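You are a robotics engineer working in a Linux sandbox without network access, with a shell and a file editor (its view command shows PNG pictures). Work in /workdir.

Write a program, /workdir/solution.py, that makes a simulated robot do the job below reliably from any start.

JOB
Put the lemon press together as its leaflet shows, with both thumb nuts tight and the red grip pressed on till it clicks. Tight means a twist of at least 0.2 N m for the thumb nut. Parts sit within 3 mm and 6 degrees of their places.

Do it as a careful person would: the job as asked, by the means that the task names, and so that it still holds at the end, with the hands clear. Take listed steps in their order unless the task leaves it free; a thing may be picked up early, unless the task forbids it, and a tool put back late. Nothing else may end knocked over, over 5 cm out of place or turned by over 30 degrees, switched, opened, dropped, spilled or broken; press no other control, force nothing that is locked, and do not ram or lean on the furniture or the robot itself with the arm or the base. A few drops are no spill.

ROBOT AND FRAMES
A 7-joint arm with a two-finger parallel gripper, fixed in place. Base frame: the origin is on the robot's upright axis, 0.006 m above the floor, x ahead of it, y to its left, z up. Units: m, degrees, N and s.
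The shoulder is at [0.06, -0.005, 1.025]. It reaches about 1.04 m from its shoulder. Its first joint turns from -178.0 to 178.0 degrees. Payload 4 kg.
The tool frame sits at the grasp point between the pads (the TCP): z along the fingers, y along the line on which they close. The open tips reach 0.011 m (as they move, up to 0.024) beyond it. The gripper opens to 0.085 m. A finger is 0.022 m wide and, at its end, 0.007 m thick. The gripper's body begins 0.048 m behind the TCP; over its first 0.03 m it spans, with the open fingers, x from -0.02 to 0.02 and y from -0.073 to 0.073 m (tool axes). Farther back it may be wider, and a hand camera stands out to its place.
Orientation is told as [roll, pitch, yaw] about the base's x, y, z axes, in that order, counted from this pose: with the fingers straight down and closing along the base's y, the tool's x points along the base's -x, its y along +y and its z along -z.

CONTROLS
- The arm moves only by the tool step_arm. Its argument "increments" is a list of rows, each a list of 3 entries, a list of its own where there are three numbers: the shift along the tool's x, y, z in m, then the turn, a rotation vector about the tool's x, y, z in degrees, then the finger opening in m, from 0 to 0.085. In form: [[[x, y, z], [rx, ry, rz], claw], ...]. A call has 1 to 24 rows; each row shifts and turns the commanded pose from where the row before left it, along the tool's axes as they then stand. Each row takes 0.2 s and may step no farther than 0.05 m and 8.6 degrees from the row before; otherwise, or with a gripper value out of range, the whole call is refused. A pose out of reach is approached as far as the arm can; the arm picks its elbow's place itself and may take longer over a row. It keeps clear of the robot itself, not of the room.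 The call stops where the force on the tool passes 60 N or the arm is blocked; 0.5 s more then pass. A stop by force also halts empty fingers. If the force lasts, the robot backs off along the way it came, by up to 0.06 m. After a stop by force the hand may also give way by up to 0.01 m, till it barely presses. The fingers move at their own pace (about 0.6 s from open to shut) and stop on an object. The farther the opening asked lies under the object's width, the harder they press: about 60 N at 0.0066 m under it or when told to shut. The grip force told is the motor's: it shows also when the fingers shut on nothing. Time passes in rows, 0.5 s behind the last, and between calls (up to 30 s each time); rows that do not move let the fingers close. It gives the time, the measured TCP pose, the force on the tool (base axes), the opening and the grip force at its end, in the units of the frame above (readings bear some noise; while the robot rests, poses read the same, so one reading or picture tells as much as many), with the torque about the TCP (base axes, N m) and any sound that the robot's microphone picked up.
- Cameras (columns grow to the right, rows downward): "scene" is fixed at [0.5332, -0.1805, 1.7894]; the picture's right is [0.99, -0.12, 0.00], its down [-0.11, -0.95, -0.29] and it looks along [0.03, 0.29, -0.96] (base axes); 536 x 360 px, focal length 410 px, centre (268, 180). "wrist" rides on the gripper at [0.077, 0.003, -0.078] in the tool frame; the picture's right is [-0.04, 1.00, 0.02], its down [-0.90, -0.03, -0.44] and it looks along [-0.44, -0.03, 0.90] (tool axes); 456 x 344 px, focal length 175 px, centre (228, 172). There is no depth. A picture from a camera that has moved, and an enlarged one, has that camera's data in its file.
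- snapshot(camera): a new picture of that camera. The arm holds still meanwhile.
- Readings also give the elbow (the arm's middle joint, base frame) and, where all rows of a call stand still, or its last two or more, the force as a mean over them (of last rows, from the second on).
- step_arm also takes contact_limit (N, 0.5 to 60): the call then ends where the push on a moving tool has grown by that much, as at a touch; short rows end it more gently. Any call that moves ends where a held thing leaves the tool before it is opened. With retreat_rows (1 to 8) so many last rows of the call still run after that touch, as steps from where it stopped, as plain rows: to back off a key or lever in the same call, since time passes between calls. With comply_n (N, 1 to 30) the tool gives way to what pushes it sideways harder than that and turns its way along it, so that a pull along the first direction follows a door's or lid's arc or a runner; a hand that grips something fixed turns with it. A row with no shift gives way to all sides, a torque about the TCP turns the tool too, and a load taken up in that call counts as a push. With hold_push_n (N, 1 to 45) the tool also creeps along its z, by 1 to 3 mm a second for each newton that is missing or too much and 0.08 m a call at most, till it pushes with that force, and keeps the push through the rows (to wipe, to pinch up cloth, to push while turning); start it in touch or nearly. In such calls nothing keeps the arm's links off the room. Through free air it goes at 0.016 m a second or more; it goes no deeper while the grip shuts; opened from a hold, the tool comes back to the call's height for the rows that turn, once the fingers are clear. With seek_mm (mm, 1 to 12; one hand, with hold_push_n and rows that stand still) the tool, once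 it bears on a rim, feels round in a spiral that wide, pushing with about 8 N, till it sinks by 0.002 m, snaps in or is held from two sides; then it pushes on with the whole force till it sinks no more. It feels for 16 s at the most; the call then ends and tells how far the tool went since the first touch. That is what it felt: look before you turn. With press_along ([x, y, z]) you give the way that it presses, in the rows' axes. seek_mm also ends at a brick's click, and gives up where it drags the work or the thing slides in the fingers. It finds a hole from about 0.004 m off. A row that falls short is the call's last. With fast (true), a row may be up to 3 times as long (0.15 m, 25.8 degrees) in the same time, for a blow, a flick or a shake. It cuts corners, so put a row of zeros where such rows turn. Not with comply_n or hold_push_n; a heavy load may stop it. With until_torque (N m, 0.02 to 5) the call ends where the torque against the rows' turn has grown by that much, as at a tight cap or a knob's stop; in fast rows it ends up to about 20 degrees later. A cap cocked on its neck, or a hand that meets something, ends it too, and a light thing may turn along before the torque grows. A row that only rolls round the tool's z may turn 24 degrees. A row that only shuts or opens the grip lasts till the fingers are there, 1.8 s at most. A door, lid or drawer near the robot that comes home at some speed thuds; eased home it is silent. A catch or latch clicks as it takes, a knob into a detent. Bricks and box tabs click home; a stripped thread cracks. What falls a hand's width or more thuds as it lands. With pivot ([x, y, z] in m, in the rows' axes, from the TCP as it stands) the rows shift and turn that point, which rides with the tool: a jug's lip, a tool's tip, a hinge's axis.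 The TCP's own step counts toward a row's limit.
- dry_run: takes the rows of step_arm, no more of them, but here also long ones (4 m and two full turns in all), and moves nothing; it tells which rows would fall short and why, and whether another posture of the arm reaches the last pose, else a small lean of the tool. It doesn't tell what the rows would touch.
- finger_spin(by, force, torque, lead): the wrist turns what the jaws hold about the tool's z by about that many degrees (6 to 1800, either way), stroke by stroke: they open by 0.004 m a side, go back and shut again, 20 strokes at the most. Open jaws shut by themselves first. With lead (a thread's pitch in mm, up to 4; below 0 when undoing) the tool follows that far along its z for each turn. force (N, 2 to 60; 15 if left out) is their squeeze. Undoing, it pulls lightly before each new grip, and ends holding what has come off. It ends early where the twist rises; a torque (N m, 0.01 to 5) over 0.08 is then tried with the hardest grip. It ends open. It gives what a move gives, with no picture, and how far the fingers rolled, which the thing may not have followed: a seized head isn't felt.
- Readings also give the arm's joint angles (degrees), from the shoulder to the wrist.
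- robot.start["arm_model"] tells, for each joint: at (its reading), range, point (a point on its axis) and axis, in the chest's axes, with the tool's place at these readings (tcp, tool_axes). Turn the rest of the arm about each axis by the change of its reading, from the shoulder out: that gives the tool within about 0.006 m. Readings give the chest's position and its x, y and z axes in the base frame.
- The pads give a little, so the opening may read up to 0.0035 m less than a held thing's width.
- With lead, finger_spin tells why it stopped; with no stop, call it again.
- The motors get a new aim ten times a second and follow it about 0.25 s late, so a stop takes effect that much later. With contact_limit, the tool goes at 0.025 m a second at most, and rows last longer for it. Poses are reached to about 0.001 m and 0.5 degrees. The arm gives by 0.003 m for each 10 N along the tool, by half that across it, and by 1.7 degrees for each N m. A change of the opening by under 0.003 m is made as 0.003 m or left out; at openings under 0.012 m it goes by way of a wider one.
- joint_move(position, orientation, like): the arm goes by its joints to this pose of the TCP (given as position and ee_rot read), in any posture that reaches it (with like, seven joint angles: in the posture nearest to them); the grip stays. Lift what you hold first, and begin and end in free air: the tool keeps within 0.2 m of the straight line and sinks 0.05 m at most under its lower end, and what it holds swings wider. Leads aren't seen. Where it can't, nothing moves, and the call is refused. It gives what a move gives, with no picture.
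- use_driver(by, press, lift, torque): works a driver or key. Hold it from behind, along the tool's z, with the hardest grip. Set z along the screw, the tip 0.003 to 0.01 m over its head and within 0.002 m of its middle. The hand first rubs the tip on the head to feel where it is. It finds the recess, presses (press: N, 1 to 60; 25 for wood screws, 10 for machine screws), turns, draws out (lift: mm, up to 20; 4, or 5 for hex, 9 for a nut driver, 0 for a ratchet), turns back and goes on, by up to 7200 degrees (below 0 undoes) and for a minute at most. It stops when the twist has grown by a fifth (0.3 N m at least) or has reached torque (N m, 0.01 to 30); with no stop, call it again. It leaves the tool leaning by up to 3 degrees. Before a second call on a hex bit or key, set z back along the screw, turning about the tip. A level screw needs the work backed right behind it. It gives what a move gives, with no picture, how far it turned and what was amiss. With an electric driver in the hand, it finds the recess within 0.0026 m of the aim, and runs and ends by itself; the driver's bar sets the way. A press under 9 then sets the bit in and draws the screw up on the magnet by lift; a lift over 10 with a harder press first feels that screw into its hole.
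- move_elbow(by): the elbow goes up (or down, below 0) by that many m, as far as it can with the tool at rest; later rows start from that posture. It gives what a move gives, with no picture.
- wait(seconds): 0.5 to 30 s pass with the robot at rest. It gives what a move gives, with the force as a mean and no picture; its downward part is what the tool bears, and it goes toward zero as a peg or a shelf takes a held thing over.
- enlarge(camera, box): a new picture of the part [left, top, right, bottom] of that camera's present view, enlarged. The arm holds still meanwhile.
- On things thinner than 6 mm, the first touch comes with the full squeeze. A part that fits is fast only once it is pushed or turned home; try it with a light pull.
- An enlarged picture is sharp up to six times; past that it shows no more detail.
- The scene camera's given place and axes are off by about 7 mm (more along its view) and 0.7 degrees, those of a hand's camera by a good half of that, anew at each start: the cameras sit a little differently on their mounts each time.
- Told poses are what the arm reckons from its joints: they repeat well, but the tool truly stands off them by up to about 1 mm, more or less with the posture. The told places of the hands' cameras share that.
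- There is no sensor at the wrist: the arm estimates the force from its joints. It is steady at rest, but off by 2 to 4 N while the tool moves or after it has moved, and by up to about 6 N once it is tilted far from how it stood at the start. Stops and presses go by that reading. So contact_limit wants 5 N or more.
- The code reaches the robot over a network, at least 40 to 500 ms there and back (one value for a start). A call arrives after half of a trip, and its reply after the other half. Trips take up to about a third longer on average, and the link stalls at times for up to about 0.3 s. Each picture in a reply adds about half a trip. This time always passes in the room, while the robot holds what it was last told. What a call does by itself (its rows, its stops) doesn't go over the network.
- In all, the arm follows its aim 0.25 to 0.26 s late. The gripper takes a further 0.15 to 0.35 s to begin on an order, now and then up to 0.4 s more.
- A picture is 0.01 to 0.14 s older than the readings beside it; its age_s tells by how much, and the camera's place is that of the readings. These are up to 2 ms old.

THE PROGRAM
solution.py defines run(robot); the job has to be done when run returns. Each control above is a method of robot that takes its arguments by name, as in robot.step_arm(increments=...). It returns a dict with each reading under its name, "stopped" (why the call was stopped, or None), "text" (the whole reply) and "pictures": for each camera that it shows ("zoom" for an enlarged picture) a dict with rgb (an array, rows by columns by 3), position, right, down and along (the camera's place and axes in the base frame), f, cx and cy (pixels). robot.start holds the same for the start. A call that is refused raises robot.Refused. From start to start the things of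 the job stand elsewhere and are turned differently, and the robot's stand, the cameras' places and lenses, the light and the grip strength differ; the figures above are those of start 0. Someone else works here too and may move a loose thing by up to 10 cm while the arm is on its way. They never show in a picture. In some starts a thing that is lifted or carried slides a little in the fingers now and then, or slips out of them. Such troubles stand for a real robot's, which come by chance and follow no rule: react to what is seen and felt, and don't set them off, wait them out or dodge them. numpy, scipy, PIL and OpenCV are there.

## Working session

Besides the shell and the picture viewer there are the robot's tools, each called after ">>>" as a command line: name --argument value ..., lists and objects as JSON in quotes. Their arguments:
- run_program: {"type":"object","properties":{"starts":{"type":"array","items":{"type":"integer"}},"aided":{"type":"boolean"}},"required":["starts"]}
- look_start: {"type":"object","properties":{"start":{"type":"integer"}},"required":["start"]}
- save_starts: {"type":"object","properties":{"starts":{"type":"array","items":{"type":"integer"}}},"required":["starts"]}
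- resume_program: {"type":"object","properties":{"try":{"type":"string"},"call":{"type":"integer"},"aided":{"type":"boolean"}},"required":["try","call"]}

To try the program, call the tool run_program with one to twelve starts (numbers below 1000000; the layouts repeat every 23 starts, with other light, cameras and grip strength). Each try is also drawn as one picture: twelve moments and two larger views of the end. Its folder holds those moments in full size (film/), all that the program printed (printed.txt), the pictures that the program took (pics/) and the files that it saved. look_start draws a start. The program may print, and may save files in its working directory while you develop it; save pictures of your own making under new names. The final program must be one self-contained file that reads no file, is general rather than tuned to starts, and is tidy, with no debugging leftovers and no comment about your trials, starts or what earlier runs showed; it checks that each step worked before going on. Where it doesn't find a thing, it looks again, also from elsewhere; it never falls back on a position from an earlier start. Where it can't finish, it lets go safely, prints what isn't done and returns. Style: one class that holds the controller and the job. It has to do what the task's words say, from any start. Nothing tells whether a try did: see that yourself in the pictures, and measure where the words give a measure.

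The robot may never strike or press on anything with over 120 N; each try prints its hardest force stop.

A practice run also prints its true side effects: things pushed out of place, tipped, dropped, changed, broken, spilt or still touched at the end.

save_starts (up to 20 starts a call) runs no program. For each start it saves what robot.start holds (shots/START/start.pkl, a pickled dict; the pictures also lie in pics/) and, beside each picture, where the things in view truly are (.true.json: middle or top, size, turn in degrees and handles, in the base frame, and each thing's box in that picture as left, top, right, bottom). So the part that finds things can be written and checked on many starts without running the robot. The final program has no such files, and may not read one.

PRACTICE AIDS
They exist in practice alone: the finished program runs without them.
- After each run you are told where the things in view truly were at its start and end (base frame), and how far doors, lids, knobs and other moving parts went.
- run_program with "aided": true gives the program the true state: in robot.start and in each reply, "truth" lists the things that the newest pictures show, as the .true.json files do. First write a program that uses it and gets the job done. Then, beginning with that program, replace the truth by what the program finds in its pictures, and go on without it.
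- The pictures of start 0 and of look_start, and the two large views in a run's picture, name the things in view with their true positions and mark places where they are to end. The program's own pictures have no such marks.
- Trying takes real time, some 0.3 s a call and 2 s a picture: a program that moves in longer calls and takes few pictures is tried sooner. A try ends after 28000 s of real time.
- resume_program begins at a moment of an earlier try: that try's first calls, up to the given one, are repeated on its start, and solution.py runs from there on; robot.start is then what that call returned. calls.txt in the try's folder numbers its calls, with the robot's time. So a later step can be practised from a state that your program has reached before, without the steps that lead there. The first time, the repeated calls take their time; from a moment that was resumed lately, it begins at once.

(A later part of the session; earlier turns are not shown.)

```bash
cd /workdir && cat src/24_search.py src/30_hand.py
```

```text
# ------------------------------------------------------------------ search

WAYS = 8    # directions that edges are sorted into


def level_edges(view, slack):
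    """Per pixel, how strong an edge lies near it in each level direction, and
    how much that pixel counts."""
    xx, xy, yy = view.contrast.transpose(2, 0, 1)
    power = np.hypot(xx - yy, 2 * xy)
    angle = 0.5 * np.arctan2(2 * xy, xx - yy)
    pixels = np.dstack(np.meshgrid(*map(np.arange, power.shape[::-1])))
    normal = np.dstack([np.cos(angle), np.sin(angle)])
    plane = np.dstack([normal, -(normal * (pixels - view.centre)).sum(2) / view.f])
    plane = plane @ view.axes
    off = (np.arctan2(plane[..., 1:2], plane[..., :1])
           - np.arange(WAYS) * np.pi / WAYS).astype(np.float32)
    ridge = power / (cv2.dilate(power, np.ones((5, 5), np.uint8)) + 1e-6)
    strength = power / (power + 25) * np.minimum(1, 1.6 * ridge)
    size = 2 * int(slack * view.f / 0.4 + 0.5) + 1
    edges = cv2.dilate(strength[..., None] * np.cos(off) ** 8,
                       cv2.getStructuringElement(cv2.MORPH_ELLIPSE, (size, size)))
    edges = cv2.GaussianBlur(edges, (0, 0), 0.3 * size)
    edges -= 0.5 * np.roll(edges, WAYS // 2, 2)
    coarse = pixels[4::8, 4::8]
    rays = ray_of(view, coarse.reshape(-1, 2))
    counts = in_sight(view, view.eye + 0.4 * rays) * np.maximum(-rays[:, 2], 0) ** 3
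    counts = cv2.resize(counts.reshape(coarse.shape[:2]).astype(np.float32),
                        power.shape[::-1])[..., None]
    return np.dstack([edges * counts, counts])


def edge_space(views, centre, half, cell):
    """A square of the table, seen from above in level slices.

    An edge that truly lies at a slice's height shows there in all the views.
    """
    corner, size = centre[:2] - half, int(2 * half / cell)
    maps = [level_edges(view, 0.6 * cell) for view in views]

    @functools.lru_cache(None)
    def layer(index):
        total = np.zeros((size, size, WAYS + 1), np.float32)
        for view, edges in zip(views, maps):
            lens = np.c_[view.f * np.eye(3, 2), np.r_[view.centre, 1]]
            origin = np.r_[corner, 2 * cell * index] - view.eye
            total += cv2.warpPerspective(
                edges, lens @ view.axes @ np.c_[cell * np.eye(3, 2), origin],
                (size, size), flags=cv2.INTER_NEAREST | cv2.WARP_INVERSE_MAP)
        share = 100 * total[..., :WAYS] / (total[..., WAYS:] + 0.4)
        return share.transpose(2, 0, 1).astype(np.int8, order="C")

    return SimpleNamespace(views=views, corner=corner, size=size, cell=cell,
                           layer=layer)


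def match_everywhere(space, thing):
    """How well the thing's top view fits at each place of the space."""
    points, along, weight = edges_seen(thing.solid, to_local(thing, 3 * UP))
    points, along = to_world(thing, points), along @ thing.pose[:3, :3].T
    weight = weight * (along[:, :2] ** 2).sum(1) ** 2
    chosen = np.searchsorted(np.cumsum(weight) / weight.sum(),
                             (np.arange(64) + 0.5) / 64)
    ways = np.round(np.arctan2(along[:, 0], -along[:, 1]) / np.pi * WAYS) % WAYS
    cells = np.c_[np.round(points / space.cell / [1, 1, 2]), ways].astype(int)
    pad, size = abs(cells[:, :2]).max(), space.size
    total = np.zeros((size + 2 * pad,) * 2, np.int16)
    for x, y, level, way in cells[chosen]:
        total[pad - y:, pad - x:][:size, :size] += space.layer(level)[way]
    return total[pad:-pad, pad:-pad] / np.float32(6400)


def resting(thing, floor):
    sunk = floor - skin_of(thing)[:, 2].min()
    return altered(thing, pose=shifted(thing.pose, UP * sunk))


def proposals(space, name, scale, floors, tilts):
    """The likeliest places and attitudes of a kind of thing, the best first."""
    model = make_thing(name, frame(), scale)
    attitudes = []
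    for floor, tilt in itertools.product(floors, tilts):
        yaws = (range(0, 180, 3) if KINDS[name].period == 180
                else range(0, 360, 10) if tilt % 180 else [0])
        attitudes += [resting(swung(model, turn("z", yaw) @ turn("y", tilt)), floor)
                      for yaw in yaws]
    best = np.zeros((space.size,) * 2, np.float32)
    which = np.zeros(best.shape, int)
    for index, thing in enumerate(attitudes):
        score = match_everywhere(space, thing)
        which[score > best] = index
        best = np.maximum(best, score)
    for _ in range(60):
        _, score, _, spot = cv2.minMaxLoc(best)
        thing = attitudes[which[spot[::-1]]]
        place = np.r_[space.corner + np.array(spot) * space.cell, 0]
        yield altered(thing, pose=shifted(thing.pose, place), score=score)
        cv2.circle(best, spot, int(0.012 / space.cell), 0, -1)


def off_colour(thing, views):
    """How far the thing's colour in the views lies outside that of its kind."""
    points = skin_of(thing)
    normals = thing.solid.skin[:, 3:] @ thing.pose[:3, :3].T
    tones = [np.zeros((1, 3))]
    for view in views:
        seen = (unit(view.eye - points) * normals).sum(1) > 0.4
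        seen[seen] = in_sight(view, points[seen], [thing])
        if seen.any():
            pixels = project(view, points[seen])[0]
            tones.append(sample(view.rgb, pixels[None])[0] / view.white)
    tone = np.median(np.vstack(tones), axis=0)
    hue, saturation, value = colorsys.rgb_to_hsv(*tone)
    usual, spread, palest, deepest, lightest = COLOURS[KINDS[thing.name].colour]
    return (max(abs(wrap(360 * hue - usual)) - spread, 0) / 100
            + max(palest - saturation, saturation - deepest, value - lightest, 0))


def overlap(a, b):
    """Whether two finds take up the same room."""
    def mostly_within(inner, outer):
        skin = skin_of(outer).astype(np.float32)
        hull = cv2.convexHull(skin[:, :2].copy())
        inside = [cv2.pointPolygonTest(hull, (x, y), False) > 0
                  and skin[:, 2].min() - 0.01 < z < skin[:, 2].max() + 0.01
                  for x, y, z in skin_of(inner)[::5]]
        return np.mean(inside) > 0.35

    return (np.linalg.norm(middle_of(a) - middle_of(b)) < 0.2
            and (mostly_within(a, b) or mostly_within(b, a)))


def best_fit(guesses, views, freedom, reach=4 * MM, others=()):
    return max((fit(guess, views, freedom, reach, others) for guess in guesses),
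               key=lambda found: found.support)


def yawed(thing):
    """Guesses that cover the ways in which a lobed thing may be turned."""
    return [altered(thing, pose=thing.pose @ frame(axes=turn("z", yaw)))
            for yaw in ((0, -20, 20) if KINDS[thing.name].period == 60 else (0,))]


def rocked(thing):
    """Guesses that cover the ways in which a rounded thing may stand."""
    tilts = KINDS[thing.name].tilts[1:]
    upright = swung(thing, spin(swing(thing.pose[:3, 2], UP)))
    return [thing] + [upright] * len(tilts) + [
        swung(upright, turn("z", yaw) @ turn("y", tilt))
        for tilt in tilts for yaw in range(0, 360, 45)]


def measure(thing, views, others=()):
    """A thing fitted to the views: upright, unless it plainly leans."""
    pivot = middle_of(thing) - thing.pose[:3, 3]
    leaning = best_fit(yawed(thing), views, leeway(3, 4, 10, 10, pivot=pivot),
                       5 * MM, others)
    if lean(leaning.pose) > 20:
        return leaning
    upright = fit(swung(leaning, spin(swing(leaning.pose[:3, 2], UP))), views,
                  leeway(3, 3, 0, 5 * bool(KINDS[thing.name].period)),
                  4 * MM, others)
    plain = (lean(leaning.pose) > KINDS[thing.name].least_lean
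             and leaning.support > upright.support + 0.04)
    return leaning if plain else upright


def find_base(space, scale, floors):
    """The base that fits the views best, with its size."""
    guesses = itertools.islice(proposals(space, "base", scale, floors, [0]), 5)
    base = best_fit([altered(guess, rough=0.5 * MM) for guess in guesses],
                    space.views, leeway(4, 6, 0, 4, 0.03), 8 * MM)
    return fit(make_thing("base", base.pose, base.scale), space.views,
               leeway(2, 2, 0, 2, 0.02))


def candidates(space, name, scale, floors, tilts, known, count=6):
    """Proposals that are not among the known things, each fitted and judged."""
    fresh = (thing for thing in proposals(space, name, scale, floors, tilts)
             if not any(overlap(thing, other) for other in known))
    found = []
    for guess in itertools.islice(fresh, count):
        thing = measure(altered(guess, rough=0.6 * MM), space.views)
        sunk = min(floors) - skin_of(thing)[:, 2].min()
        thing.merit = ((thing.support + 2 * thing.weakest) / 3
                       * min(1, thing.evidence / 25)
                       - off_colour(thing, space.views)
                       - 20 * max(sunk - 4 * MM, -sunk - PEG, 0))
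        found.append(altered(thing, rough=guess.rough))
    return found


def spots_amid(space, things, table):
    """Places of the table amid the things: x, y and how strong the strongest
    edge near each is, be it of a board, a peg or a part."""
    levels = np.round((table + np.linspace(0, PEG, 4)) / space.cell / 2)
    edges = np.max([space.layer(int(level)) for level in levels], (0, 1))
    size = int(0.05 / space.cell)
    edges = cv2.dilate(edges.astype(np.float32) / 100,
                       cv2.getStructuringElement(cv2.MORPH_ELLIPSE, (size, size)))
    cells = [(thing.pose[:2, 3] - space.corner) / space.cell for thing in things]
    amid = cv2.fillConvexPoly(np.zeros(edges.shape, np.uint8),
                              cv2.convexHull(np.int32(cells)), 1)
    rows, columns = 5 * np.array(np.nonzero(amid[::5, ::5]))
    return np.c_[space.corner + np.c_[columns, rows] * space.cell,
                 edges[rows, columns]]


# -------------------------------------------------------------------- hand

def tip_reach(opening):
    """How far the finger tips stand beyond the TCP."""
    return np.sqrt(0.05715 ** 2 - (opening / 2 - 0.0052) ** 2) - 0.0323


def finger_boxes(opening):
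    """Low and high corners of boxes round the fingers, in the tool frame."""
    gap, tip = opening / 2 / MM, tip_reach(opening) / MM
    boxes = np.array([
        [[-11, gap, tip - 38], [11, gap + 7.5, tip]],
        [[-11, gap + 6, tip - 45], [11, gap + 15, tip - 14]],
        [[-19, gap + 6, tip - 75], [19, gap + 32, tip - 38]]])
    mirrored = np.sort(boxes * [1, -1, 1], axis=1)
    return np.vstack([boxes, mirrored]) * MM


OPEN = 0.085
RELEASE = 5 * MM    # by this much the fingers open beyond a part to let it go
DOWN = np.diag([-1.0, 1.0, -1.0])
SHOULDER = np.array([0.06, -0.005, 1.025])
UPPER_ARM, FOREARM, WRIST_BACK = 0.4208, 0.3144, 0.3095
WRIST_RANGE = (0.245, 0.729)
BODY_BOXES = MM * np.array([
    [[-20, -62, -95], [20, 62, -48]],       # knuckles
    [[-38, -26, -145], [38, 26, -80]],      # round housing, as a cross
    [[-26, -38, -145], [26, 38, -80]],
    [[-62, -19, -130], [-30, 19, -88]],     # plug
    [[30, -8, -110], [75, 8, -82]],         # camera bracket
    [[62, -19, -110], [104, 19, -70]],      # camera
    [[35, -48, -185], [74, 48, -140]],      # the arm's own sensor head
    [[-42, -42, -270], [42, 42, -140]],     # wrist
    [[-60, -60, -360], [60, 60, -260]]])
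FOREARM_BOX = MM * np.array([[[-50, -50, -50], [50, 50, 250]]])


def hand_axes(heading, pitch=0.0):
    """Tool axes with the camera toward heading; pitch swings it over the TCP."""
    return turn("z", heading + 180) @ DOWN @ turn("y", pitch)


def wrist_of(pose):
    """Place of the wrist's centre, from the shoulder."""
    return pose[:3, 3] - WRIST_BACK * pose[:3, 2] - SHOULDER


def posture(pose):
    """A tool pose's slant as a rotation vector, and its camera's heading.

    The heading lies within half a turn of the arm's own, as the last joint does.
    """
    slant = swing(-UP, pose[:3, 2])
    arm = bearing(wrist_of(pose))
    return slant, arm + wrap(bearing(spin(-slant) @ pose[:3, 0]) - arm)


def between(start, goal, pace=0.045):
    """Poses on the way to goal, each at most one row from the last."""
    (slant, heading), (end_slant, end_heading) = posture(start), posture(goal)
    way = goal[:3, 3] - start[:3, 3]
    degrees = (abs(end_heading - heading)
               + np.degrees(np.linalg.norm(end_slant - slant)))
    count = int(max(np.linalg.norm(way) / pace, degrees / 8.4)) + 1
    return [frame(start[:3, 3] + share * way,
                  spin(slant + share * (end_slant - slant))
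                  @ hand_axes(heading + share * (end_heading - heading)))
            for share in np.arange(1, count + 1) / count]


def thinned(poses):
    """The poses after the first, without those that one row can pass over."""
    kept = [poses[0]]
    for pose, after in zip(poses[1:], poses[2:]):
        here, row = inverse(kept[-1]) @ pose, inverse(kept[-1]) @ after
        if (np.linalg.norm(row[:3, 3]) > 0.042
                or angle_between(kept[-1], after) > 8.5
                or np.linalg.norm(np.cross(here[:3, 3], unit(row[:3, 3]))) > MM):
            kept.append(pose)
    return kept[1:] + poses[-1:]


def forearm_of(pose):
    """The way that the forearm points, with the elbow up."""
    wrist = wrist_of(pose)
    span = np.linalg.norm(wrist)
    cos = (span ** 2 + FOREARM ** 2 - UPPER_ARM ** 2) / (2 * span * FOREARM)
    under = unit(wrist * wrist[2] / span ** 2 - UP)
    return wrist / span * cos + under * np.sqrt(max(1 - cos ** 2, 0))


def in_reach(pose):
    wrist = wrist_of(pose)
    return (WRIST_RANGE[0] < np.linalg.norm(wrist) < WRIST_RANGE[1]
            and pose[2, 2] < -0.15 and forearm_of(pose) @ pose[:3, 2] > -0.38
            and abs(posture(pose)[1] - bearing(wrist)) < 160)


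def within_reach(pose):
    """The pose, shifted level by as much as brings it within the arm's reach."""
    wrist = wrist_of(pose)
    limits = np.sqrt(np.maximum(np.square(WRIST_RANGE) - wrist[2] ** 2, 0.04))
    out = np.linalg.norm(wrist[:2])
    return shifted(pose, unit(wrist * LEVEL) * (np.clip(out, *limits) - out))


def shadow(pose, boxes, points, margin):
    """How far near points lie outside each face of the space above each box.

    Gives that for the upright faces and the lower ones, and the latter's slopes.
    """
    sides = np.cross(pose[:3, :3].T, UP)
    sides = unit(sides[np.linalg.norm(sides, axis=1) > 0.01])
    under = -pose[:3, :3].T * np.copysign(1, pose[2, :3, None])
    normals = np.vstack([sides, -sides, under])
    faces = (boxes[..., None] * (normals @ pose[:3, :3]).T).max(1).sum(1)
    depth = normals @ points.T - normals @ pose[:3, 3:]
    near = (depth[:-3] < faces.max(0)[:-3, None] + margin).all(0)
    outside = np.subtract(depth.compress(near, 1)[:, None], faces.T[..., None],
                          order="C", dtype=np.float32)
    return outside[:-3].max(0), outside[-3:], abs(under[:, 2, None, None]) + 1e-9


def clearances(pose, boxes, points, most=0.03):
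    """The room that each box has from the points on its way down to a pose."""
    points = points[points[:, 2] > lowest(pose, boxes) - most]
    aside, below, _ = shadow(pose, boxes, points, most)
    return np.maximum(aside, below.max(0)).min(1, initial=most)


def headroom(pose, boxes, points, margin):
    """How far the boxes must rise to pass over the points by the margin."""
    points = points[points[:, 2] > lowest(pose, boxes) - margin]
    aside, below, slope = shadow(pose, boxes, points, margin)
    return ((margin - below) / slope).min(0)[aside < margin].max(initial=0)


def lowest(pose, boxes):
    return pose[2, 3] + (boxes * pose[2, :3]).min(1).sum(1).min()


def grasp_of(part, heading, pitch):
    """The tool's pose in the frame of a part that it holds."""
    how = HOLDS[part.name]
    axes = hand_axes(heading, pitch)
    ahead = [8 * MM * np.sin(np.radians(-pitch)) * (how.bite < 7 * MM), 0,
             tip_reach(how.width * part.scale) - how.bite]
    return frame(UP * how.height * part.scale - axes @ ahead, axes)


def polar_pose(azimuth, radius, height, heading, pitch):
    place = SHOULDER * LEVEL + turn("z", azimuth) @ [radius, 0, height]
    return frame(place, hand_axes(azimuth + heading, pitch))
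```

```bash
cd /workdir && cat dev_log.py; cat tools/build.sh tools/ed.py tools/L.sh tools/S.sh; sed -n 1,200p tools/common.py | grep -n "^def \|^[A-Z_]* =" ; cat tools/v.py; df -h /workdir | tail -1; free -m
```

```text
import pickle, time, sys, traceback
np.set_printoptions(suppress=True,linewidth=200,precision=2)
LOG=[]; TRUTH={}; LF=open('log.txt','w'); T0=time.time(); CUR=[None]
def log(*a):
    print(*[round(float(x),3) if isinstance(x,(float,np.floating)) else x for x in a],file=LF,flush=True)
def vs_truth(b):
    ts=TRUTH.get(b.name.replace('base','lemon press base'))
    if not (ts and b.solid is KINDS[b.name].solid): return ''
    c=middle_of(b); t=min(ts,key=lambda t:np.linalg.norm(c-t['centre'])); return f"vs truth {((c-t['centre'])/MM).round(1)} tilt {t['tilt']}"
def spy_fit(name):
    inner=globals()[name]
    def outer(a,*args,**k):
        f=sys._getframe(1); top='self' in f.f_locals; f=f.f_back if f.f_code.co_name[0]=='<' else f
        if top and name=='best_fit': a=list(a)
        b=inner(a,*args,**k)
        if top:
            if name=='best_fit': a=a[len(a)>3]
            R=CUR[0].tool[:3,:3] if f.f_code.co_name=='sight_held' else np.eye(3)
            log(f"  {f.f_code.co_name}.{name} {a.name if a.solid is KINDS[a.name].solid else 'rod'} p{len(LOG)-1} d={((b.pose-a.pose)[:3,3]@R/MM).round(1)} r={np.degrees(rotvec(b.pose[:3,:3]@a.pose[:3,:3].T)@R).round(1)} lean {lean(b.pose):.0f} sup {b.support:.2f} weak {b.weakest:.2f} ev {b.evidence:.0f}",vs_truth(b))
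        return b
    globals()[name]=outer
for _n in ('fit','best_fit','measure'): spy_fit(_n)
_mbp=mount_by_pads
def mount_by_pads(p,m):
    n=_mbp(p,m); log('  mount',(m/MM).round(1),'pads add',((n-m)/MM).round(1)); return n
class Spy:
    def __init__(s,robot):
        s.robot=robot; s.start=robot.start; s.Refused=robot.Refused; s.n=0; s.note(robot.start)
    def note(s,r):
        if r.get('truth'):
            d={}
            for t in r['truth']: d.setdefault(t['name'],[]).append(t)
            for n,ts in d.items():
                old=TRUTH.get(n,[])
                if len(ts)==1 and len(old)==2:
                    ts=ts+[max(old,key=lambda o:np.linalg.norm(np.subtract(o['centre'],ts[0]['centre'])))]
                TRUTH[n]=ts
    def __getattr__(s,name):
        def call(**k):
            s.n+=1; r=getattr(s.robot,name)(**k); s.note(r)
            if 'position' in r:
                f=sys._getframe(1); st=[]; j=CUR[0]; aim=f.f_locals['way'][-1] if f.f_code.co_name=='follow' else j.aim
                while f and f.f_code.co_name!='run': st.append(f.f_code.co_name); f=f.f_back
                ex={a:b for a,b in r.items() if a in ('stopped','heard','fingers rolled','strokes') and b}
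                e=inverse(aim)@frame(r['position'],Rotation.from_euler('xyz',r['ee_rot'],degrees=True).as_matrix()@DOWN)
                log(f"#{s.n} t{r['time']:.0f} {'<'.join([x for x in st if x not in ('follow','move','outer')][:2])} n{len(k.get('increments',[]))} {(np.array(r['position'])/MM).round(1)} e{(aim[:3,:3]@e[:3,3]/MM).round(1)} {np.degrees(np.linalg.norm(rotvec(e[:3,:3]))):.1f} F{np.round(r['contact_force']).astype(int)} o{r['opening']/MM:.1f} g{r['grasp_force']:.0f}",ex or '')
            return r
        return call
def wrap_method(name,before=None,after=None):
    inner=getattr(LemonPressJob,name)
    def outer(self,*a,**k):
        if before: before(self,*a)
        try: r=inner(self,*a,**k)
        except Exception as e:
            if name=='advance': log('!!!!!',a[0].name,repr(e))
            raise
        if after: after(self,r,*a)
        return r
    setattr(LemonPressJob,name,outer)
S_=lambda ts:[(t.name,t.pose.copy(),t.scale) for t in ts if t]
def _after_picture(self,p,*a):
    f=sys._getframe(2)
    while f.f_code.co_name in ('view','<listcomp>','outer'): f=f.f_back
    q=dict(p,rgb=cv2.imencode('.png',np.ascontiguousarray(p['rgb'],np.uint8))[1],tag=f'{getattr(self,"tag","")} {f.f_code.co_name}'.strip(),n=self.robot.n,mount=self.mount.copy(),truth=dict(TRUTH),held=S_(self.in_hand()),press=S_(self.press()),loose=S_(self.loose)); del q['load']; LOG.append(q)
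STATES={}
def _before_advance(self,st):
    if getattr(self,'st',None) is not st: self.st=st; self.tag=st.name.split()[-1]; log('=====',st.name,'cpu',int(time.process_time()))
    STATES[self.robot.n]=dict(aim=self.aim,claw=self.claw,mount=self.mount,table=self.table,spots=self.spots.copy(),lens=dict(self.lens,rgb=None),press=S_(self.press()),loose=S_(self.loose),held=S_([self.held]),aside=self.held and self.held.aside,strayed=S_([self.strayed]),leaflet=self.leaflet and (self.leaflet.pose,self.leaflet.solid.skin),step=STEPS.index(st))
wrap_method('picture',after=_after_picture)
wrap_method('advance',before=_before_advance)
wrap_method('choose',after=lambda s,w,*a: log('  plan',w.part.name,'cost',w.cost,'pitch',w.pitch,'open',w.opening,'aside',w.aside,'lean',lean(w.pose),'r',apart(w.pose,frame(SHOULDER))))
wrap_method('take_stock',after=lambda s,r,*a: [log('  stock',t.name,(middle_of(t)/MM).round(),'lean %.0f merit %.2f'%(lean(t.pose),getattr(t,'merit',-1)),vs_truth(t)) for t in s.loose]+[log('  MISSING',n) for n in KINDS if s.missing(n)])
wrap_method('insert',before=lambda s,st,seat,drop: log('  insert drop',drop),after=lambda s,r,st,*a: log('  foot',(s.foot()-s.base.pose[2,3])/s.base.scale/MM,'of',st.foot/MM))
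def main(j): j.work()
def run(robot):
    spy=Spy(robot)
    if RESUME: spy.start=dict(spy.start,pictures=robot.snapshot(camera='wrist')['pictures'])
    j=CUR[0]=LemonPressJob(spy)
    try: main(j)
    except Exception: log(traceback.format_exc()); print(traceback.format_exc()[-500:])
    log('real',time.time()-T0,'cpu',time.process_time())
    pickle.dump(LOG,open('log.pkl','wb')); pickle.dump(STATES,open('states.pkl','wb'))
RESUME=None
#!/bin/bash
# build.sh [dev|final] [extra files]
cd /workdir; m=$1; shift
if [ "$m" = final ]; then cat src/*.py > solution.py; else cat src/*.py dev_log.py "$@" > solution.py; fi
python3 -c "import ast;ast.parse(open('solution.py').read())" && wc -l solution.py
def sub(f,a,b,n=1):
    f='/workdir/'+f if '/' in f or f.startswith('dev') else [x for x in __import__('glob').glob('/workdir/src/'+f+'*')][0]
    s=open(f).read(); assert s.count(a)>=1,(f,a); assert n==0 or s.count(a)==1,('many',f,a); open(f,'w').write(s.replace(a,b))
def cut(f,a,b,new):
    f=[x for x in __import__('glob').glob('/workdir/src/'+f+'*')][0]
    s=open(f).read(); i=s.index(a); j=s.index(b,i+1) if b else len(s); open(f,'w').write(s[:i]+new+s[j:])
#!/bin/bash
sed -E "s/\"joints allow a turn about the tool's z of\": \[[^]]*\],? ?//; s/'mean force': \[[^]]*\],? ?//; s/\{\}//; s/  +/ /g; s/\[ /[/g; s/, 'stopped in row [0-9]+': \"[^\"]*\"//; s/the force on the tool changed by as much[^\"]*/touch/" "$1/log.txt"
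#!/bin/bash
# S.sh run : setbacks, retries, per start
for d in /workdir/runs/$1_*; do echo "$(basename $d) $(grep mount $d/log.txt | sed 's/.*add//' | tr -s ' ') $(tail -1 $d/log.txt)"; done
5:def make_view(p,m): return _mv({'load':[],**p},m)
7:def oldviews(run,mount):
13:def draw(things,view,sc=1.0,others=(),gain=True,crop=None,size=300):
28:def mosaic(ims,cols,out='/workdir/pics/m.png'):
33:def label(im,s):
35:def shapefit(build,par,free,groups,iters=5,rough=.2*MM,fd=None):
71:def survey(i):
76:def truethings(truth,s):
84:def alltruth(L):
90:def loadlog(run):
93:def logpic(p): return dict(p,rgb=cv2.imdecode(p['rgb'],1)) if p['rgb'].ndim<3 else p
94:def logview(p,mount=None):
exec(open('/workdir/tools/common.py').read())
# v.py run cols scale [-n] idx|a:b ...
L=loadlog(sys.argv[1]); cols=int(sys.argv[2]); sc=float(sys.argv[3]); idx=[]
for a in sys.argv[4:]:
    if a.isdigit(): idx.append(int(a))
    elif ':' in a: idx+=range(*map(int,a.split(':')))
ims=[]
for i in idx:
    v=logview(L[i]); T=[] if '-n' in sys.argv else v.held+(v.press+v.loose if '-a' in sys.argv else [])
    ims.append(label(draw(T,v,sc),'%d %s'%(i,L[i]['tag'])))
mosaic(ims,cols)
/dev/vda        252G  4.3G   77G   6% /
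               total        used        free      shared  buff/cache   available
Mem:            3983         304        3754          13          96        3679
Swap:              0           0           0
```

```bash
cd /workdir && sed -n 84,110p tools/common.py; cat runs/015_start29/printed.txt | tail -5; tail -3 runs/015_start29/log.txt; ls runs/015_start29; echo; bash tools/L.sh runs/015_start33 | head -40; cat runs/015_start33/printed.txt
```

```text
def alltruth(L):
    tr={}
    for p in L:
        for n,ts in p['truth'].items():
            if len(ts)>=len(tr.get(n,[])): tr[n]=ts
    return tr
def loadlog(run):
    if not os.path.exists(run): run=glob.glob('/workdir/runs/*'+run.replace('_','_start'))[0]
    return pickle.load(open(run+'/log.pkl','rb'))
def logpic(p): return dict(p,rgb=cv2.imdecode(p['rgb'],1)) if p['rgb'].ndim<3 else p
def logview(p,mount=None):
    v=make_view(logpic(p),p['mount'] if mount is None else mount); v.tag=p['tag']; v.truth=p['truth']
    for k in ('held','press','loose'): setattr(v,k,[make_thing(*t) for t in p.get(k,[])])
    return v
#58 t62 travel<sweep n7 [ 593.4 -142.6 1080.7] e[ 0.8 -0.3  0.7] 0.0 F[-1  0  3] o85.1 g0 
#62 t65 travel<sweep n7 [ 513.4 -316.2 1080.1] e[-0.1  0.   0.1] 0.3 F[-1  1  0] o85.1 g0 
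  mount [-1.8  0.9 -1.8  1.6  1.4 -0.1] pads add [ 5.9  2.   0.8  0.9 -0.7  1.1]
calls.txt
film
film.png
log.txt
pics
printed.txt
solution.py

#1 t1 unwind<survey n3 [262.8 -380.5 1100.3] e[0. 0.3 0.3] 0.1 F[2 1 -1] o85.3 g0 
#2 t4 unwind<survey n6 [262. -381.4 1099.7] e[-0.8 -0.6 -0.3] 0.5 F[2 -1 0] o85.3 g0 
#5 t9 travel<spot_base n19 [449.6 220.3 1119.6] e[-0.1 0.3 -0.4] 0.2 F[2 0 0] o85.3 g0 
#7 t12 travel<spot_base n7 [591.5 136.7 1120. ] e[0.2 -0.7 0. ] 0.4 F[2 1 -1] o85.3 g0 
#9 t14 travel<spot_base n7 [509.9 -4.8 1119.4] e[-0.1 0.2 -0.6] 0.1 F[2 -1 1] o85.3 g0 
#11 t17 travel<spot_base n7 [590.3 -147.9 1120.1] e[-1. -0.5 0.1] 0.3 F[1 2 -4] o85.3 g0 
#13 t19 travel<spot_base n7 [449.5 -230.2 1120.1] e[-0.2 -0.2 0.1] 0.3 F[3 1 0] o85.3 g0 
#17 t25 travel<sweep n22 [409. -318.6 1111.2] e[77.1 164.5 31.2] 78.7 F[2 0 0] o85.3 g0 
#18 t26 rise<retreat n1 [409. -318.6 1111.2] e[0. 0. 0.] 0.1 F[2 0 0] o85.3 g0 
#19 t28 travel<retreat n9 [369.8 -258. 1150.2] e[0. 0. 0.2] 0.3 F[1 0 0] o85.3 g0 
real 19.599 cpu 3.086
Stopped, as the arm was stopped on its way. Not done: short sleeve, short sleeve, steel beaker, ring bridge, pip strainer, reamer cone, domed plunger, long sleeve, long sleeve, crossbar, guide bush, thumb nut, thumb nut, palm grip
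```

```bash
cd /workdir && cat > solution.py <<'EOF'
import numpy as np
def run(robot):
    print(robot.start['text'][:1500])
    r=robot.step_arm(increments=[[[0,0,0],[0,0,8],0.085]]*12)
    print(r['text'][:1500])
EOF
head -20 runs/015_start33/calls.txt | cut -c1-200; ls shots
```

```text
1 1.4 s step_arm
2 3.8 s step_arm
3 4.0 s enlarge
4 4.3 s enlarge
5 9.0 s step_arm
6 9.2 s snapshot
7 11.6 s step_arm
8 11.9 s snapshot
9 14.1 s step_arm
10 14.3 s snapshot
11 16.6 s step_arm
12 16.8 s snapshot
13 19.1 s step_arm
14 19.3 s snapshot
15 22.2 s enlarge
16 22.5 s enlarge
17 24.9 s step_arm
18 25.8 s step_arm
19 28.3 s step_arm
0
1
10
11
2
23
24
25
26
27
28
29
3
30
31
32
33
34
4
46
47
48
49
5
50
51
52
53
6
7
8
9
```

>>> resume_program --try "015_start33" --call 17

```text
start 33: the program ran to its end; ended at 28 s after 1 calls; force stops 0; side effects: none; picture: runs/018_start33/film.png
truly, at the start (base frame, m): lemon press base middle [0.544, -0.207, 0.839], turned -71.0 degrees; steel beaker middle [0.328, -0.524, 0.785], turned 136.0 degrees; short sleeve middle [0.421, 0.047, 0.787], turned -63.0 degrees; short sleeve middle [0.456, 0.018, 0.787], turned 49.0 degrees; ring bridge middle [0.415, 0.142, 0.77], turned -7.0 degrees; pip strainer middle [0.345, -0.634, 0.771], turned 98.0 degrees; reamer cone middle [0.443, -0.582, 0.778], turned 14.0 degrees; domed plunger middle [0.559, -0.513, 0.817], turned -46.0 degrees; long sleeve middle [0.407, 0.001, 0.798], turned -150.0 degrees; long sleeve middle [0.507, 0.019, 0.798], turned -90.0 degrees; crossbar middle [0.435, 0.218, 0.771], turned -14.0 degrees; guide bush middle [0.594, 0.022, 0.768], turned -65.0 degrees; thumb nut middle [0.61, 0.17, 0.766], turned 29.0 degrees; thumb nut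 middle [0.581, -0.439, 0.767], turned -176.0 degrees; palm grip middle [0.479, -0.438, 0.774], turned -90.0 degrees; draining board middle [0.431, -0.526, 0.753], turned -82.0 degrees
truly, at the end (base frame, m): lemon press base middle [0.544, -0.207, 0.839], turned -71.0 degrees; steel beaker middle [0.328, -0.524, 0.785], turned 136.0 degrees; short sleeve middle [0.421, 0.047, 0.787], turned -63.0 degrees; short sleeve middle [0.456, 0.018, 0.787], turned 49.0 degrees; ring bridge middle [0.415, 0.142, 0.77], turned -7.0 degrees; pip strainer middle [0.345, -0.634, 0.771], turned 98.0 degrees; reamer cone middle [0.443, -0.582, 0.778], turned 14.0 degrees; domed plunger middle [0.559, -0.513, 0.817], turned -46.0 degrees; long sleeve middle [0.407, 0.001, 0.798], turned -150.0 degrees; long sleeve middle [0.507, 0.019, 0.798], turned -90.0 degrees; crossbar middle [0.435, 0.218, 0.771], turned -14.0 degrees; guide bush middle [0.594, 0.022, 0.768], turned -65.0 degrees; thumb nut middle [0.61, 0.17, 0.766], turned 29.0 degrees; thumb nut middle [0.581, -0.439, 0.767], turned -176.0 degrees; palm grip middle [0.479, -0.438, 0.774], turned -90.0 degrees; draining board middle [0.431, -0.526, 0.753], turned -82.0 degrees
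time: 24.9
position: [0.4089, -0.3185, 1.1109]
ee_rot: [-1.7, 10.2, 107.6]
contact_force: [2.3, -0.3, 0.0]
torque: [0.04, 0.33, 0.15]
opening: 0.0853
grasp_force: 0.1
joint angles: [-175.4, -39.5, -84.5, 76.8, -43.8, 93.7, 8.3]
elbow: [0.3309, 0.033, 1.346]
out of reach, approached as far as the arm can: row 7 (row 7: joint 1 at its end (1 is at the shoulder); short by 0.006 m and 2.0 degrees)
joints allow a turn about the tool's z of: [180.0, -170.0]
chest position: [0.0, 0.0001, 1.0247]
chest axes: [[1.0, 0.0, 0.0], [0.0, 1.0, 0.0], [0.0, 0.0, 1.0]]
time: 28.0
position: [0.4088, -0.3183, 1.111]
ee_rot: [-9.9, -2.6, 11.9]
contact_force: [1.3, 0.6, -0.4]
torque: [0.05, 0.16, -0.02]
opening: 0.0853
grasp_force: 0.0
joint angles: [-175.5, -39.9, -84.1, 76.7, -44.2, 94.2, -87.5]
elbow: [0.333, 0.0331, 1.3439]
joints allow a turn about the tool's z of: [90.0, -270.0]
chest position: [0.0, 0.0001, 1.0247]
chest axes: [[1.0, 0.0, 0.0], [0.0, 1.0, 0.0], [0.0, 0.0, 1.0]]
```

```bash
cd /workdir && python3 - <<'EOF'
import pickle,glob,numpy as np
for s in sorted(int(x.split('/')[1]) for x in glob.glob('shots/*/start.pkl')):
    d=pickle.load(open(f'shots/{s}/start.pkl','rb'))
    print(s,d['joint angles'],d['position'],d['ee_rot'])
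print(d['arm_model'])
EOF
grep -n -B3 "stopped on its way" runs/015_start27/log.txt | cut -c1-220 | head; grep -n -B2 "stopped on its way" runs/015_start32/log.txt | cut -c1-220| head -12
```

```text
0 [-0.3, 12.2, 17.7, 85.5, -3.7, 82.9, -161.7] [0.4486, -0.0968, 1.0868] [0.0, 0.1, 0.2]
1 [69.6, 24.7, -3.2, 84.5, 1.3, 70.7, 107.0] [0.2064, 0.4493, 0.9945] [0.2, 0.0, 0.0]
2 [-20.0, 23.1, -63.6, 83.1, 20.6, 86.3, 137.1] [0.4325, 0.1556, 1.0868] [0.0, -0.1, 0.1]
3 [-25.5, 24.6, -63.1, 90.0, 22.2, 79.1, 140.5] [0.4432, 0.1215, 1.043] [0.1, 0.0, 0.2]
4 [-32.7, 25.6, -64.1, 92.1, 23.5, 77.2, 145.5] [0.4536, 0.0761, 1.0304] [0.0, 0.0, 0.0]
5 [-30.6, 25.1, -64.3, 90.5, 22.9, 79.0, 144.0] [0.4509, 0.0904, 1.0412] [0.0, 0.0, -0.1]
6 [-43.2, 45.3, -86.5, 91.4, 45.2, 86.5, 134.8] [0.4843, 0.0174, 1.0013] [0.1, 0.0, 0.1]
7 [-45.6, 23.8, -82.1, 88.9, 23.6, 87.8, 143.2] [0.4158, 0.0685, 1.0938] [0.1, -0.1, -0.1]
8 [12.6, 28.7, -26.4, 78.4, 12.7, 75.8, 140.7] [0.4882, 0.2362, 1.0097] [0.0, 0.0, 0.0]
9 [2.7, 12.2, 18.8, 86.4, -4.0, 82.0, -163.6] [0.4524, -0.0817, 1.0819] [0.0, 0.0, 0.1]
10 [-25.8, 16.4, 17.0, 95.5, -5.1, 68.9, -136.0] [0.3814, -0.2564, 1.005] [0.0, 0.0, 0.0]
11 [-51.9, 14.2, 2.3, 81.7, -0.6, 84.1, -125.8] [0.3083, -0.3348, 1.0913] [0.0, -0.1, -0.1]
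23 [34.8, 13.2, -9.3, 102.6, 2.3, 64.5, 135.1] [0.337, 0.2544, 0.9897] [0.0, 0.0, 0.0]
24 [-37.5, 25.7, -64.2, 92.6, 23.7, 76.7, 150.1] [0.4582, 0.0433, 1.0272] [0.0, -0.1, 0.0]
25 [58.3, 26.0, -0.8, 81.3, 0.2, 72.6, 120.9] [0.3091, 0.416, 1.0] [0.1, 0.1, 0.0]
26 [39.5, 28.1, -2.0, 79.8, 1.0, 72.2, 138.4] [0.4347, 0.3253, 0.9901] [-0.1, 0.1, 0.0]
27 [71.9, 18.9, -5.5, 83.6, 1.8, 77.6, 102.5] [0.167, 0.4283, 1.0468] [0.0, 0.0, 0.0]
28 [27.1, 27.0, -12.6, 75.3, 5.7, 78.3, 140.5] [0.4639, 0.2834, 1.028] [0.1, 0.1, 0.0]
29 [-9.8, 20.5, -48.1, 86.8, 15.3, 79.6, 140.6] [0.4351, 0.169, 1.0562] [0.0, 0.0, -0.2]
30 [11.0, 23.3, 32.4, 77.7, -12.4, 82.4, -159.1] [0.5211, -0.0787, 1.0574] [0.0, 0.0, 0.0]
31 [73.0, 20.4, 0.0, 79.0, -0.2, 80.7, 106.8] [0.1918, 0.4371, 1.0585] [0.0, 0.2, -0.2]
32 [-29.5, 33.3, -65.0, 79.4, 29.9, 85.8, 146.2] [0.5098, 0.0599, 1.0498] [0.0, 0.0, 0.0]
33 [-60.4, 18.7, 2.4, 90.9, -0.8, 70.4, -117.1] [0.2628, -0.3808, 1.0081] [0.0, 0.0, 0.0]
34 [7.7, 21.4, 45.2, 86.6, -15.3, 78.3, -141.4] [0.462, -0.1733, 1.04] [-0.1, -0.1, 0.0]
46 [-0.1, 29.4, -38.5, 84.8, 18.7, 72.3, 139.5] [0.4871, 0.1936, 0.9904] [0.0, 0.0, 0.0]
47 [67.1, 19.2, -0.3, 80.5, 0.1, 80.4, 112.6] [0.2313, 0.4137, 1.0601] [0.0, 0.0, 0.0]
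48 [-0.7, 13.0, 24.0, 88.1, -5.3, 80.0, -155.0] [0.4404, -0.132, 1.0697] [0.0, 0.0, 0.0]
49 [124.3, -49.9, 77.6, 95.6, 48.7, 95.8, 133.4] [0.459, -0.0263, 1.0277] [0.0, 0.0, 0.0]
50 [60.2, 20.2, -0.2, 93.1, 0.1, 66.7, 119.6] [0.2737, 0.3776, 0.986] [0.0, 0.0, 0.0]
51 [-41.9, 17.7, 2.8, 84.1, -0.9, 78.2, -135.4] [0.3751, -0.301, 1.052] [0.0, 0.0, -0.1]
52 [39.1, 15.2, -5.8, 100.5, 1.7, 64.4, 134.6] [0.343, 0.2719, 0.9862] [0.0, 0.0, 0.0]
53 [-50.3, 17.3, 0.8, 86.3, -0.3, 76.4, -128.9] [0.3331, -0.3334, 1.0427] [0.0, 0.0, 0.0]
{'at': [-50.26, 17.32, 0.84, 86.3, -0.27, 76.37, -128.86], 'range': [[-175.0, 175.0], [-126.0, 126.0], [-175.0, 175.0], [2.0, 145.0], [-175.0, 175.0], [-117.0, 117.0], [-175.0, 175.0]], 'point': [[0.06, 0.0, -0.1284], [0.0559, -0.0034, 0.0], [0.091, -0.0557, 0.2008], [0.136, -0.0998, 0.4017], [0.2681, -0.2535, 0.3525], [0.3328, -0.3336, 0.3276], [0.333, -0.3335, 0.1601]], 'axis': [[0.0, 0.0, 1.0], [0.769, 0.6392, 0.0], [-0.1903, 0.229, -0.9547], [0.7779, 0.6284, -0.0044], [-0.6099, 0.7567, 0.2355], [0.7786, 0.6275, 0.0001], [-0.0002, 0.0, 1.0]], 'slides': [False, False, False, False, False, False, False], 'tcp': [0.333, -0.3335, 0.0181], 'tool_axes': [[-1.0, -0.0001, -0.0002], [-0.0001, 1.0, 0.0], [0.0002, 0.0, -1.0]]}
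605-  MISSING guide bush
606-#569 t721 travel<sweep n23 [ 603.5  -88.3 1080.1] e[-0.2 -0.5  0.1] 0.2 F[ 1 -1 -1] o25.3 g44 
607-#573 t723 travel<sweep n7 [ 599.3  102.  1079. ] e[ 0.  -1.2 -1. ] 0.6 F[ 0 -1  0] o19.2 g0 {'stopped': 'stopped in row 6: the held thing left the tool; the commanded pose is now the measured one', 'heard': 'thud'}
608:!!!!! guide bush RuntimeError('the arm was stopped on its way')
600-  plan thumb nut cost 1.927 pitch 0 open 0.043 aside False lean 0.001 r 0.555
601-#572 t929 travel<inspect n24 [ 577.1 -208.  1011.3] e[-43.4 -47.1   5.4] 168.2 F[-1  1  1] o43.2 g0 
602:!!!!! thumb nut RuntimeError('the arm was stopped on its way')
--
604-  plan thumb nut cost 4.761 pitch 0 open 0.043 aside False lean 0.001 r 0.555
605-#574 t930 travel<inspect n11 [ 576.3 -207.6 1013.7] e[ 21.  -54.8   9.1] 64.3 F[0 1 2] o43.2 g0 
606:!!!!! thumb nut RuntimeError('the arm was stopped on its way')
--
608-  plan thumb nut cost 7.983 pitch 0 open 0.043 aside False lean 0.001 r 0.555
609-#576 t932 travel<inspect n18 [ 574.8 -207.4 1012.5] e[-16.1 -72.8   7.9] 123.8 F[0 0 1] o43.2 g0 
610:!!!!! thumb nut RuntimeError('the arm was stopped on its way')
--
```

```bash
cd /workdir && bash tools/L.sh runs/015_start27 | sed -n '565,612p' | grep -v stock| cut -c1-220; echo; for d in runs/015_*; do echo == $d; bash tools/L.sh $d | grep -B1 "slipped out" | grep "^#" | cut -c1-250; done
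```

```text
===== guide bush cpu 53
 plan guide bush cost 2.222 pitch 0 open 0.043 aside False lean 0.0 r 0.596
#528 t669 travel<inspect n14 [352.5 536.7 862.6] e[-0.5 0.2 -0. ] 0.2 F[0 0 0] o41.5 g0 
#530 t671 travel<inspect n5 [392.7 466.9 862.2] e[-0.1 -0.2 -0.4] 0.2 F[0 -1 0] o41.5 g0 
 inspect.measure guide bush p223 d=[-0.2 -0.6 0.8] r=[0. 0. 0.1] lean 0 sup 0.09 weak 0.05 ev 16 vs truth [-6.3 -3.8 -0.1] tilt 0
!!!!! guide bush RuntimeError('it is not where it was seen')
#532 t673 rise<carry_out n8 [392.6 466.8 1015.2] e[-0.2 -0.2 0. ] 0.1 F[0 -1 0] o41.5 g0 
#533 t677 travel<look_round n13 [341.6 451. 1025.3] e[0.2 0.2 0.1] 0.4 F[0 0 2] o41.5 g0 
#535 t679 travel<look_round n5 [404.6 552.4 1025.2] e[0.1 -0.5 0. ] 0.3 F[0 -1 0] o41.5 g0 
#537 t681 travel<look_round n5 [315. 590.7 1025. ] e[-0.1 -0.2 -0.2] 0.3 F[0 0 0] o41.5 g0 
#539 t683 travel<look_round n5 [256. 503.4 1025.3] e[-0.3 0.1 0.1] 0.2 F[1 0 0] o41.5 g0 
#541 t684 travel<look_round n5 [171.5 556.5 1025. ] e[0.3 0.7 -0.2] 0.2 F[-1 0 1] o41.5 g0 
#543 t686 travel<look_round n4 [226.8 610.4 1025.3] e[-0.3 0.1 0.1] 0.2 F[0 -1 1] o41.5 g0 
 plan guide bush cost 2.277 pitch 0 open 0.043 aside False lean 0.0 r 0.601
#545 t691 travel<inspect n10 [399.7 538.6 862.6] e[0.4 0. 0.1] 0.1 F[1 -1 0] o41.5 g0 
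#547 t692 travel<inspect n5 [359. 469.2 863.2] e[-0.3 -0.1 0.7] 0.1 F[0 0 0] o41.5 g0 
 inspect.measure guide bush p231 d=[-0.1 0.1 0.3] r=[0. 0. 0.] lean 0 sup 0.77 weak 0.75 ev 145 vs truth [0.2 -1. -0.7] tilt 0
 plan guide bush cost 2.201 pitch 0 open 0.043 aside False lean 0.0 r 0.601
#549 t695 travel<take n5 [379.2 504.3 800.5] e[-0. 0.3 0. ] 0.1 F[0 -1 0] o41.5 g0 
 sight_loose.fit guide bush p232 d=[-0. 0.1 -0. ] r=[0. 0. 0.] lean 0 sup 0.82 weak 0.73 ev 75 vs truth [0.2 -0.9 -0.7] tilt 0
#551 t696 settle<take n1 [379.2 504.4 800.8] e[0. 0.3 0.3] 0.1 F[0 0 0] o41.5 g0 
#552 t697 descend<take n5 [379. 504. 782.7] e[-0.2 -0.1 0.2] 0.1 F[0 0 0] o41.5 g0 
 sight_loose.fit guide bush p233 d=[-0.2 0.1 0. ] r=[0. 0. 0.] lean 0 sup 0.81 weak 0.73 ev 72 vs truth [0. -0.8 -0.6] tilt 0
#554 t699 set_claw<take n1 [379.1 503.9 783. ] e[-0.1 -0.2 0.5] 0.1 F[0 0 0] o26.0 g50 
#555 t700 lift<take n2 [379.3 504.3 794.6] e[0.1 0.2 0.1] 0.1 F[0 0 -1] o26.0 g0 
!!!!! guide bush RuntimeError('it slipped out of the fingers')
#556 t703 rise<carry_out n12 [379.6 504. 1015.2] e[0.4 -0.1 0. ] 0.1 F[0 -1 0] o26.0 g49 
#557 t704 travel<look_round n5 [348. 453.7 1025.7] e[0.7 0.1 0.5] 0.4 F[0 -1 1] o26.0 g49 
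#559 t707 travel<look_round n5 [410.3 554.3 1025.3] e[-0.2 0.1 0.1] 0.3 F[0 -1 0] o26.0 g49 
#561 t708 travel<look_round n5 [320.2 589.1 1025.1] e[-0.1 0.3 -0.1] 0.3 F[0 -2 0] o26.0 g48 
#563 t710 travel<look_round n5 [262.5 505.8 1024.3] e[-0. -0.8 -0.9] 0.1 F[0 0 0] o26.0 g48 
#565 t712 travel<look_round n5 [177.9 560. 1025.2] e[0.1 0.3 0. ] 0.1 F[0 -1 2] o26.0 g48 
#567 t714 travel<look_round n4 [233. 608.5 1025.2] e[-0.1 -0.4 0. ] 0.1 F[1 -1 2] o26.0 g48 
 MISSING guide bush
#569 t721 travel<sweep n23 [603.5 -88.3 1080.1] e[-0.2 -0.5 0.1] 0.2 F[1 -1 -1] o25.3 g44 
#573 t723 travel<sweep n7 [599.3 102. 1079. ] e[0. -1.2 -1. ] 0.6 F[0 -1 0] o19.2 g0 {'stopped': 'stopped in row 6: the held thing left the tool; the commanded pose is now the measured one', 'heard': 'thud'}
!!!!! guide bush RuntimeError('the arm was stopped on its way')
#574 t724 rise<carry_out n1 [599.2 102. 1079.1] e[-0.1 0. 0.1] 0.1 F[0 -1 1] o19.2 g0 
#575 t726 travel<sweep n9 [584.2 -171.5 1080.3] e[-0. -0.1 0.3] 0.2 F[1 0 1] o19.2 g0 
#579 t729 travel<sweep n7 [609.5 18.2 1079.9] e[-0. 0.2 -0.1] 0.3 F[1 -1 1] o19.2 g0 
#583 t732 travel<sweep n7 [569. 204.8 1080. ] e[0.5 0.3 -0. ] 0.4 F[0 0 1] o19.2 g0 

== runs/015_start0
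== runs/015_start24
#669 t1455 lift<take n2 [718.2 -141.1 785.3] e[1.1 0.4 1. ] 0.2 F[-1 3 2] o32.4 g2 {'stopped': 'stopped in row 2: the held thing left the tool; the commanded pose is now the measured one'}
== runs/015_start25
#134 t166 descend<insert n24 [598.2 180.2 872.3] e[0. -0.4 20.7] 0.1 F[1 -1 1] o10.7 g0 {'stopped': 'stopped in row 20: the held thing left the tool; the commanded pose is now the measured one'}
== runs/015_start27
#218 t282 lift<take n3 [190.2 479.8 807. ] e[-0.4 0.4 0.2] 0.1 F[2 0 2] o66.8 g0 {'stopped': 'stopped in row 3: the held thing left the tool; the commanded pose is now the measured one'}
#245 t316 travel<sight_seat n21 [215.4 463.3 868.6] e[-334.8 257.6 -80.6] 6.3 F[-2 -1 1] o66.8 g0 {'stopped': 'stopped in row 4: the held thing left the tool; the commanded pose is now the measured one', 'heard': 'thud'}
#555 t700 lift<take n2 [379.3 504.3 794.6] e[0.1 0.2 0.1] 0.1 F[0 0 -1] o26.0 g0 
== runs/015_start28
#151 t208 lift<take n3 [343.4 -348. 840.7] e[-0.4 0.1 0.4] 0.3 F[-1 2 0] o46.4 g0 {'stopped': 'stopped in row 3: the held thing left the tool; the commanded pose is now the measured one'}
#214 t290 lift<take n3 [403.2 166. 803.5] e[-0.5 -0. 0.4] 0.2 F[-2 2 0] o65.2 g0 {'stopped': 'stopped in row 3: the held thing left the tool; the commanded pose is now the measured one'}
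#643 t1231 lift<take n3 [465. -512.3 812.7] e[-0.3 0.2 0.1] 0.3 F[-3 2 0] o28.4 g0 {'stopped': 'stopped in row 3: the held thing left the tool; the commanded pose is now the measured one'}
== runs/015_start29
== runs/015_start32
== runs/015_start33
== runs/015_start34
== runs/015_start7
```

```bash
cd /workdir && cat > solution.py <<'EOF'
import numpy as np
def run(robot):
    print(robot.start['text'][:700])
EOF
bash tools/L.sh runs/015_start32 | sed -n '575,604p' | grep -v stock| cut -c1-220
```

```text
 check_seat.measure thumb nut p233 d=[-0.4 -0.4 4.7] r=[0. -0. 6.3] lean 0 sup 0.61 weak 0.60 ev 68 vs truth [0. 0.4 -0.4] tilt 0
 check_seat.measure thumb nut p233 d=[-0.1 0.2 -2.1] r=[-0.1 -0.2 6.3] lean 1 sup 0.61 weak 0.60 ev 68 vs truth [0. 0.4 -0.4] tilt 0
#551 t729 travel<screw_down n4 [593. -179.4 954.6] e[-0. 0.2 -0. ] 0.1 F[1 0 0] o38.4 g0 
#552 t731 descend<screw_down n7 [593.4 -179.5 929.7] e[0.4 0. 0.1] 0.1 F[-1 1 0] o38.4 g0 
 screw_down.best_fit thumb nut p234 d=[-0. -0.5 0.3] r=[-0. -0. 0.1] lean 0 sup 0.71 weak 0.63 ev 38 vs truth [-0. -0.2 -0.1] tilt 0
#554 t732 settle<screw_down n1 [593.2 -179.7 929.9] e[0.2 0.5 0. ] 0.2 F[-1 1 0] o38.4 g0 
#555 t795 spin_nut<screw_down n0 [592.5 -179.9 927.2] e[-0.5 0.3 -2.7] 130.3 F[-1 0 1] o38.4 g0 {'fingers rolled': 850.0, 'strokes': 6}
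#556 t796 set_claw<screw_down n1 [592.5 -179.9 927.1] e[-0. 0. -0.1] 0.0 F[-1 0 0] o38.4 g0 
 screw_down.best_fit thumb nut p235 d=[-0.7 -0.2 0.1] r=[-0. 0. -8.] lean 0 sup 0.59 weak 0.50 ev 31 vs truth [-0.7 -0.3 0.2] tilt 0
#558 t797 settle<screw_down n1 [592.3 -179.9 926.9] e[0. 0.4 -0.4] 0.2 F[-1 0 1] o38.4 g0 
#559 t857 spin_nut<screw_down n0 [591.5 -180.4 924.8] e[-0.8 -0.1 -2.5] 9.7 F[0 0 0] o38.4 g0 {'fingers rolled': 710.0, 'strokes': 5}
#560 t858 set_claw<screw_down n1 [591.5 -180.4 924.9] e[-0. -0. 0.1] 0.1 F[0 0 1] o38.4 g0 
 screw_down.best_fit thumb nut p236 d=[-0.4 -0. 0.1] r=[0. 0. 7.5] lean 0 sup 0.66 weak 0.54 ev 35 vs truth [-0.1 0.6 0.3] tilt 0
#562 t859 settle<screw_down n1 [591.7 -180.2 925. ] e[-0.2 0.2 -0.3] 0.2 F[0 0 0] o38.4 g0 
#563 t919 spin_nut<screw_down n0 [591.8 -176.9 926.2] e[-0.1 3.5 0.9] 1.1 F[-1 2 0] o38.4 g0 {'fingers rolled': 720.0, 'strokes': 5}
#564 t920 set_claw<screw_down n1 [591.8 -176.9 926.2] e[0. 0. 0.] 0.0 F[-1 2 0] o38.4 g0 
 screw_down.best_fit thumb nut p237 d=[-0.2 -0.3 0.1] r=[-0. -0. 1.5] lean 0 sup 0.08 weak 0.07 ev 4 vs truth [2.6 -6.7 1.5] tilt 0
!!!!! thumb nut RuntimeError('it does not show on its rod')
#566 t922 rise<carry_out n5 [591.9 -176.3 1013.1] e[0.1 0.6 -0.1] 0.1 F[-1 2 1] o38.4 g0 
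#567 t923 travel<check_seat n4 [612.5 -135.8 1012.9] e[0.6 0.5 -0.3] 0.3 F[0 1 2] o38.4 g0 
#569 t925 travel<check_seat n5 [572.3 -216.8 1013. ] e[0.5 0.1 -0.2] 0.3 F[0 0 1] o38.4 g0 
 check_seat.measure thumb nut p239 d=[-4.6 4.8 -0.3] r=[0. -0. 2.2] lean 0 sup 0.63 weak 0.60 ev 71 vs truth [-0.1 -0.5 -0.4] tilt 0
 check_seat.measure thumb nut p239 d=[1.6 -3.4 -1.7] r=[-0. -0. 0.8] lean 0 sup 0.09 weak 0.07 ev 11 vs truth [4.5 -9.8 -0.2] tilt 0
!!!!! thumb nut RuntimeError('it does not sit right')
#571 t926 rise<carry_out n1 [572.4 -216.7 1012.9] e[0.4 0.1 -0.3] 0.1 F[0 1 1] o38.4 g0 
 plan thumb nut cost 1.927 pitch 0 open 0.043 aside False lean 0.001 r 0.555
#572 t929 travel<inspect n24 [577.1 -208. 1011.3] e[-43.4 -47.1 5.4] 168.2 F[-1 1 1] o43.2 g0 
!!!!! thumb nut RuntimeError('the arm was stopped on its way')
#573 t930 rise<carry_out n1 [577. -208. 1013.9] e[-0.1 -0. 0.7] 0.0 F[-1 0 1] o43.2 g0 
 plan thumb nut cost 4.761 pitch 0 open 0.043 aside False lean 0.001 r 0.555
```

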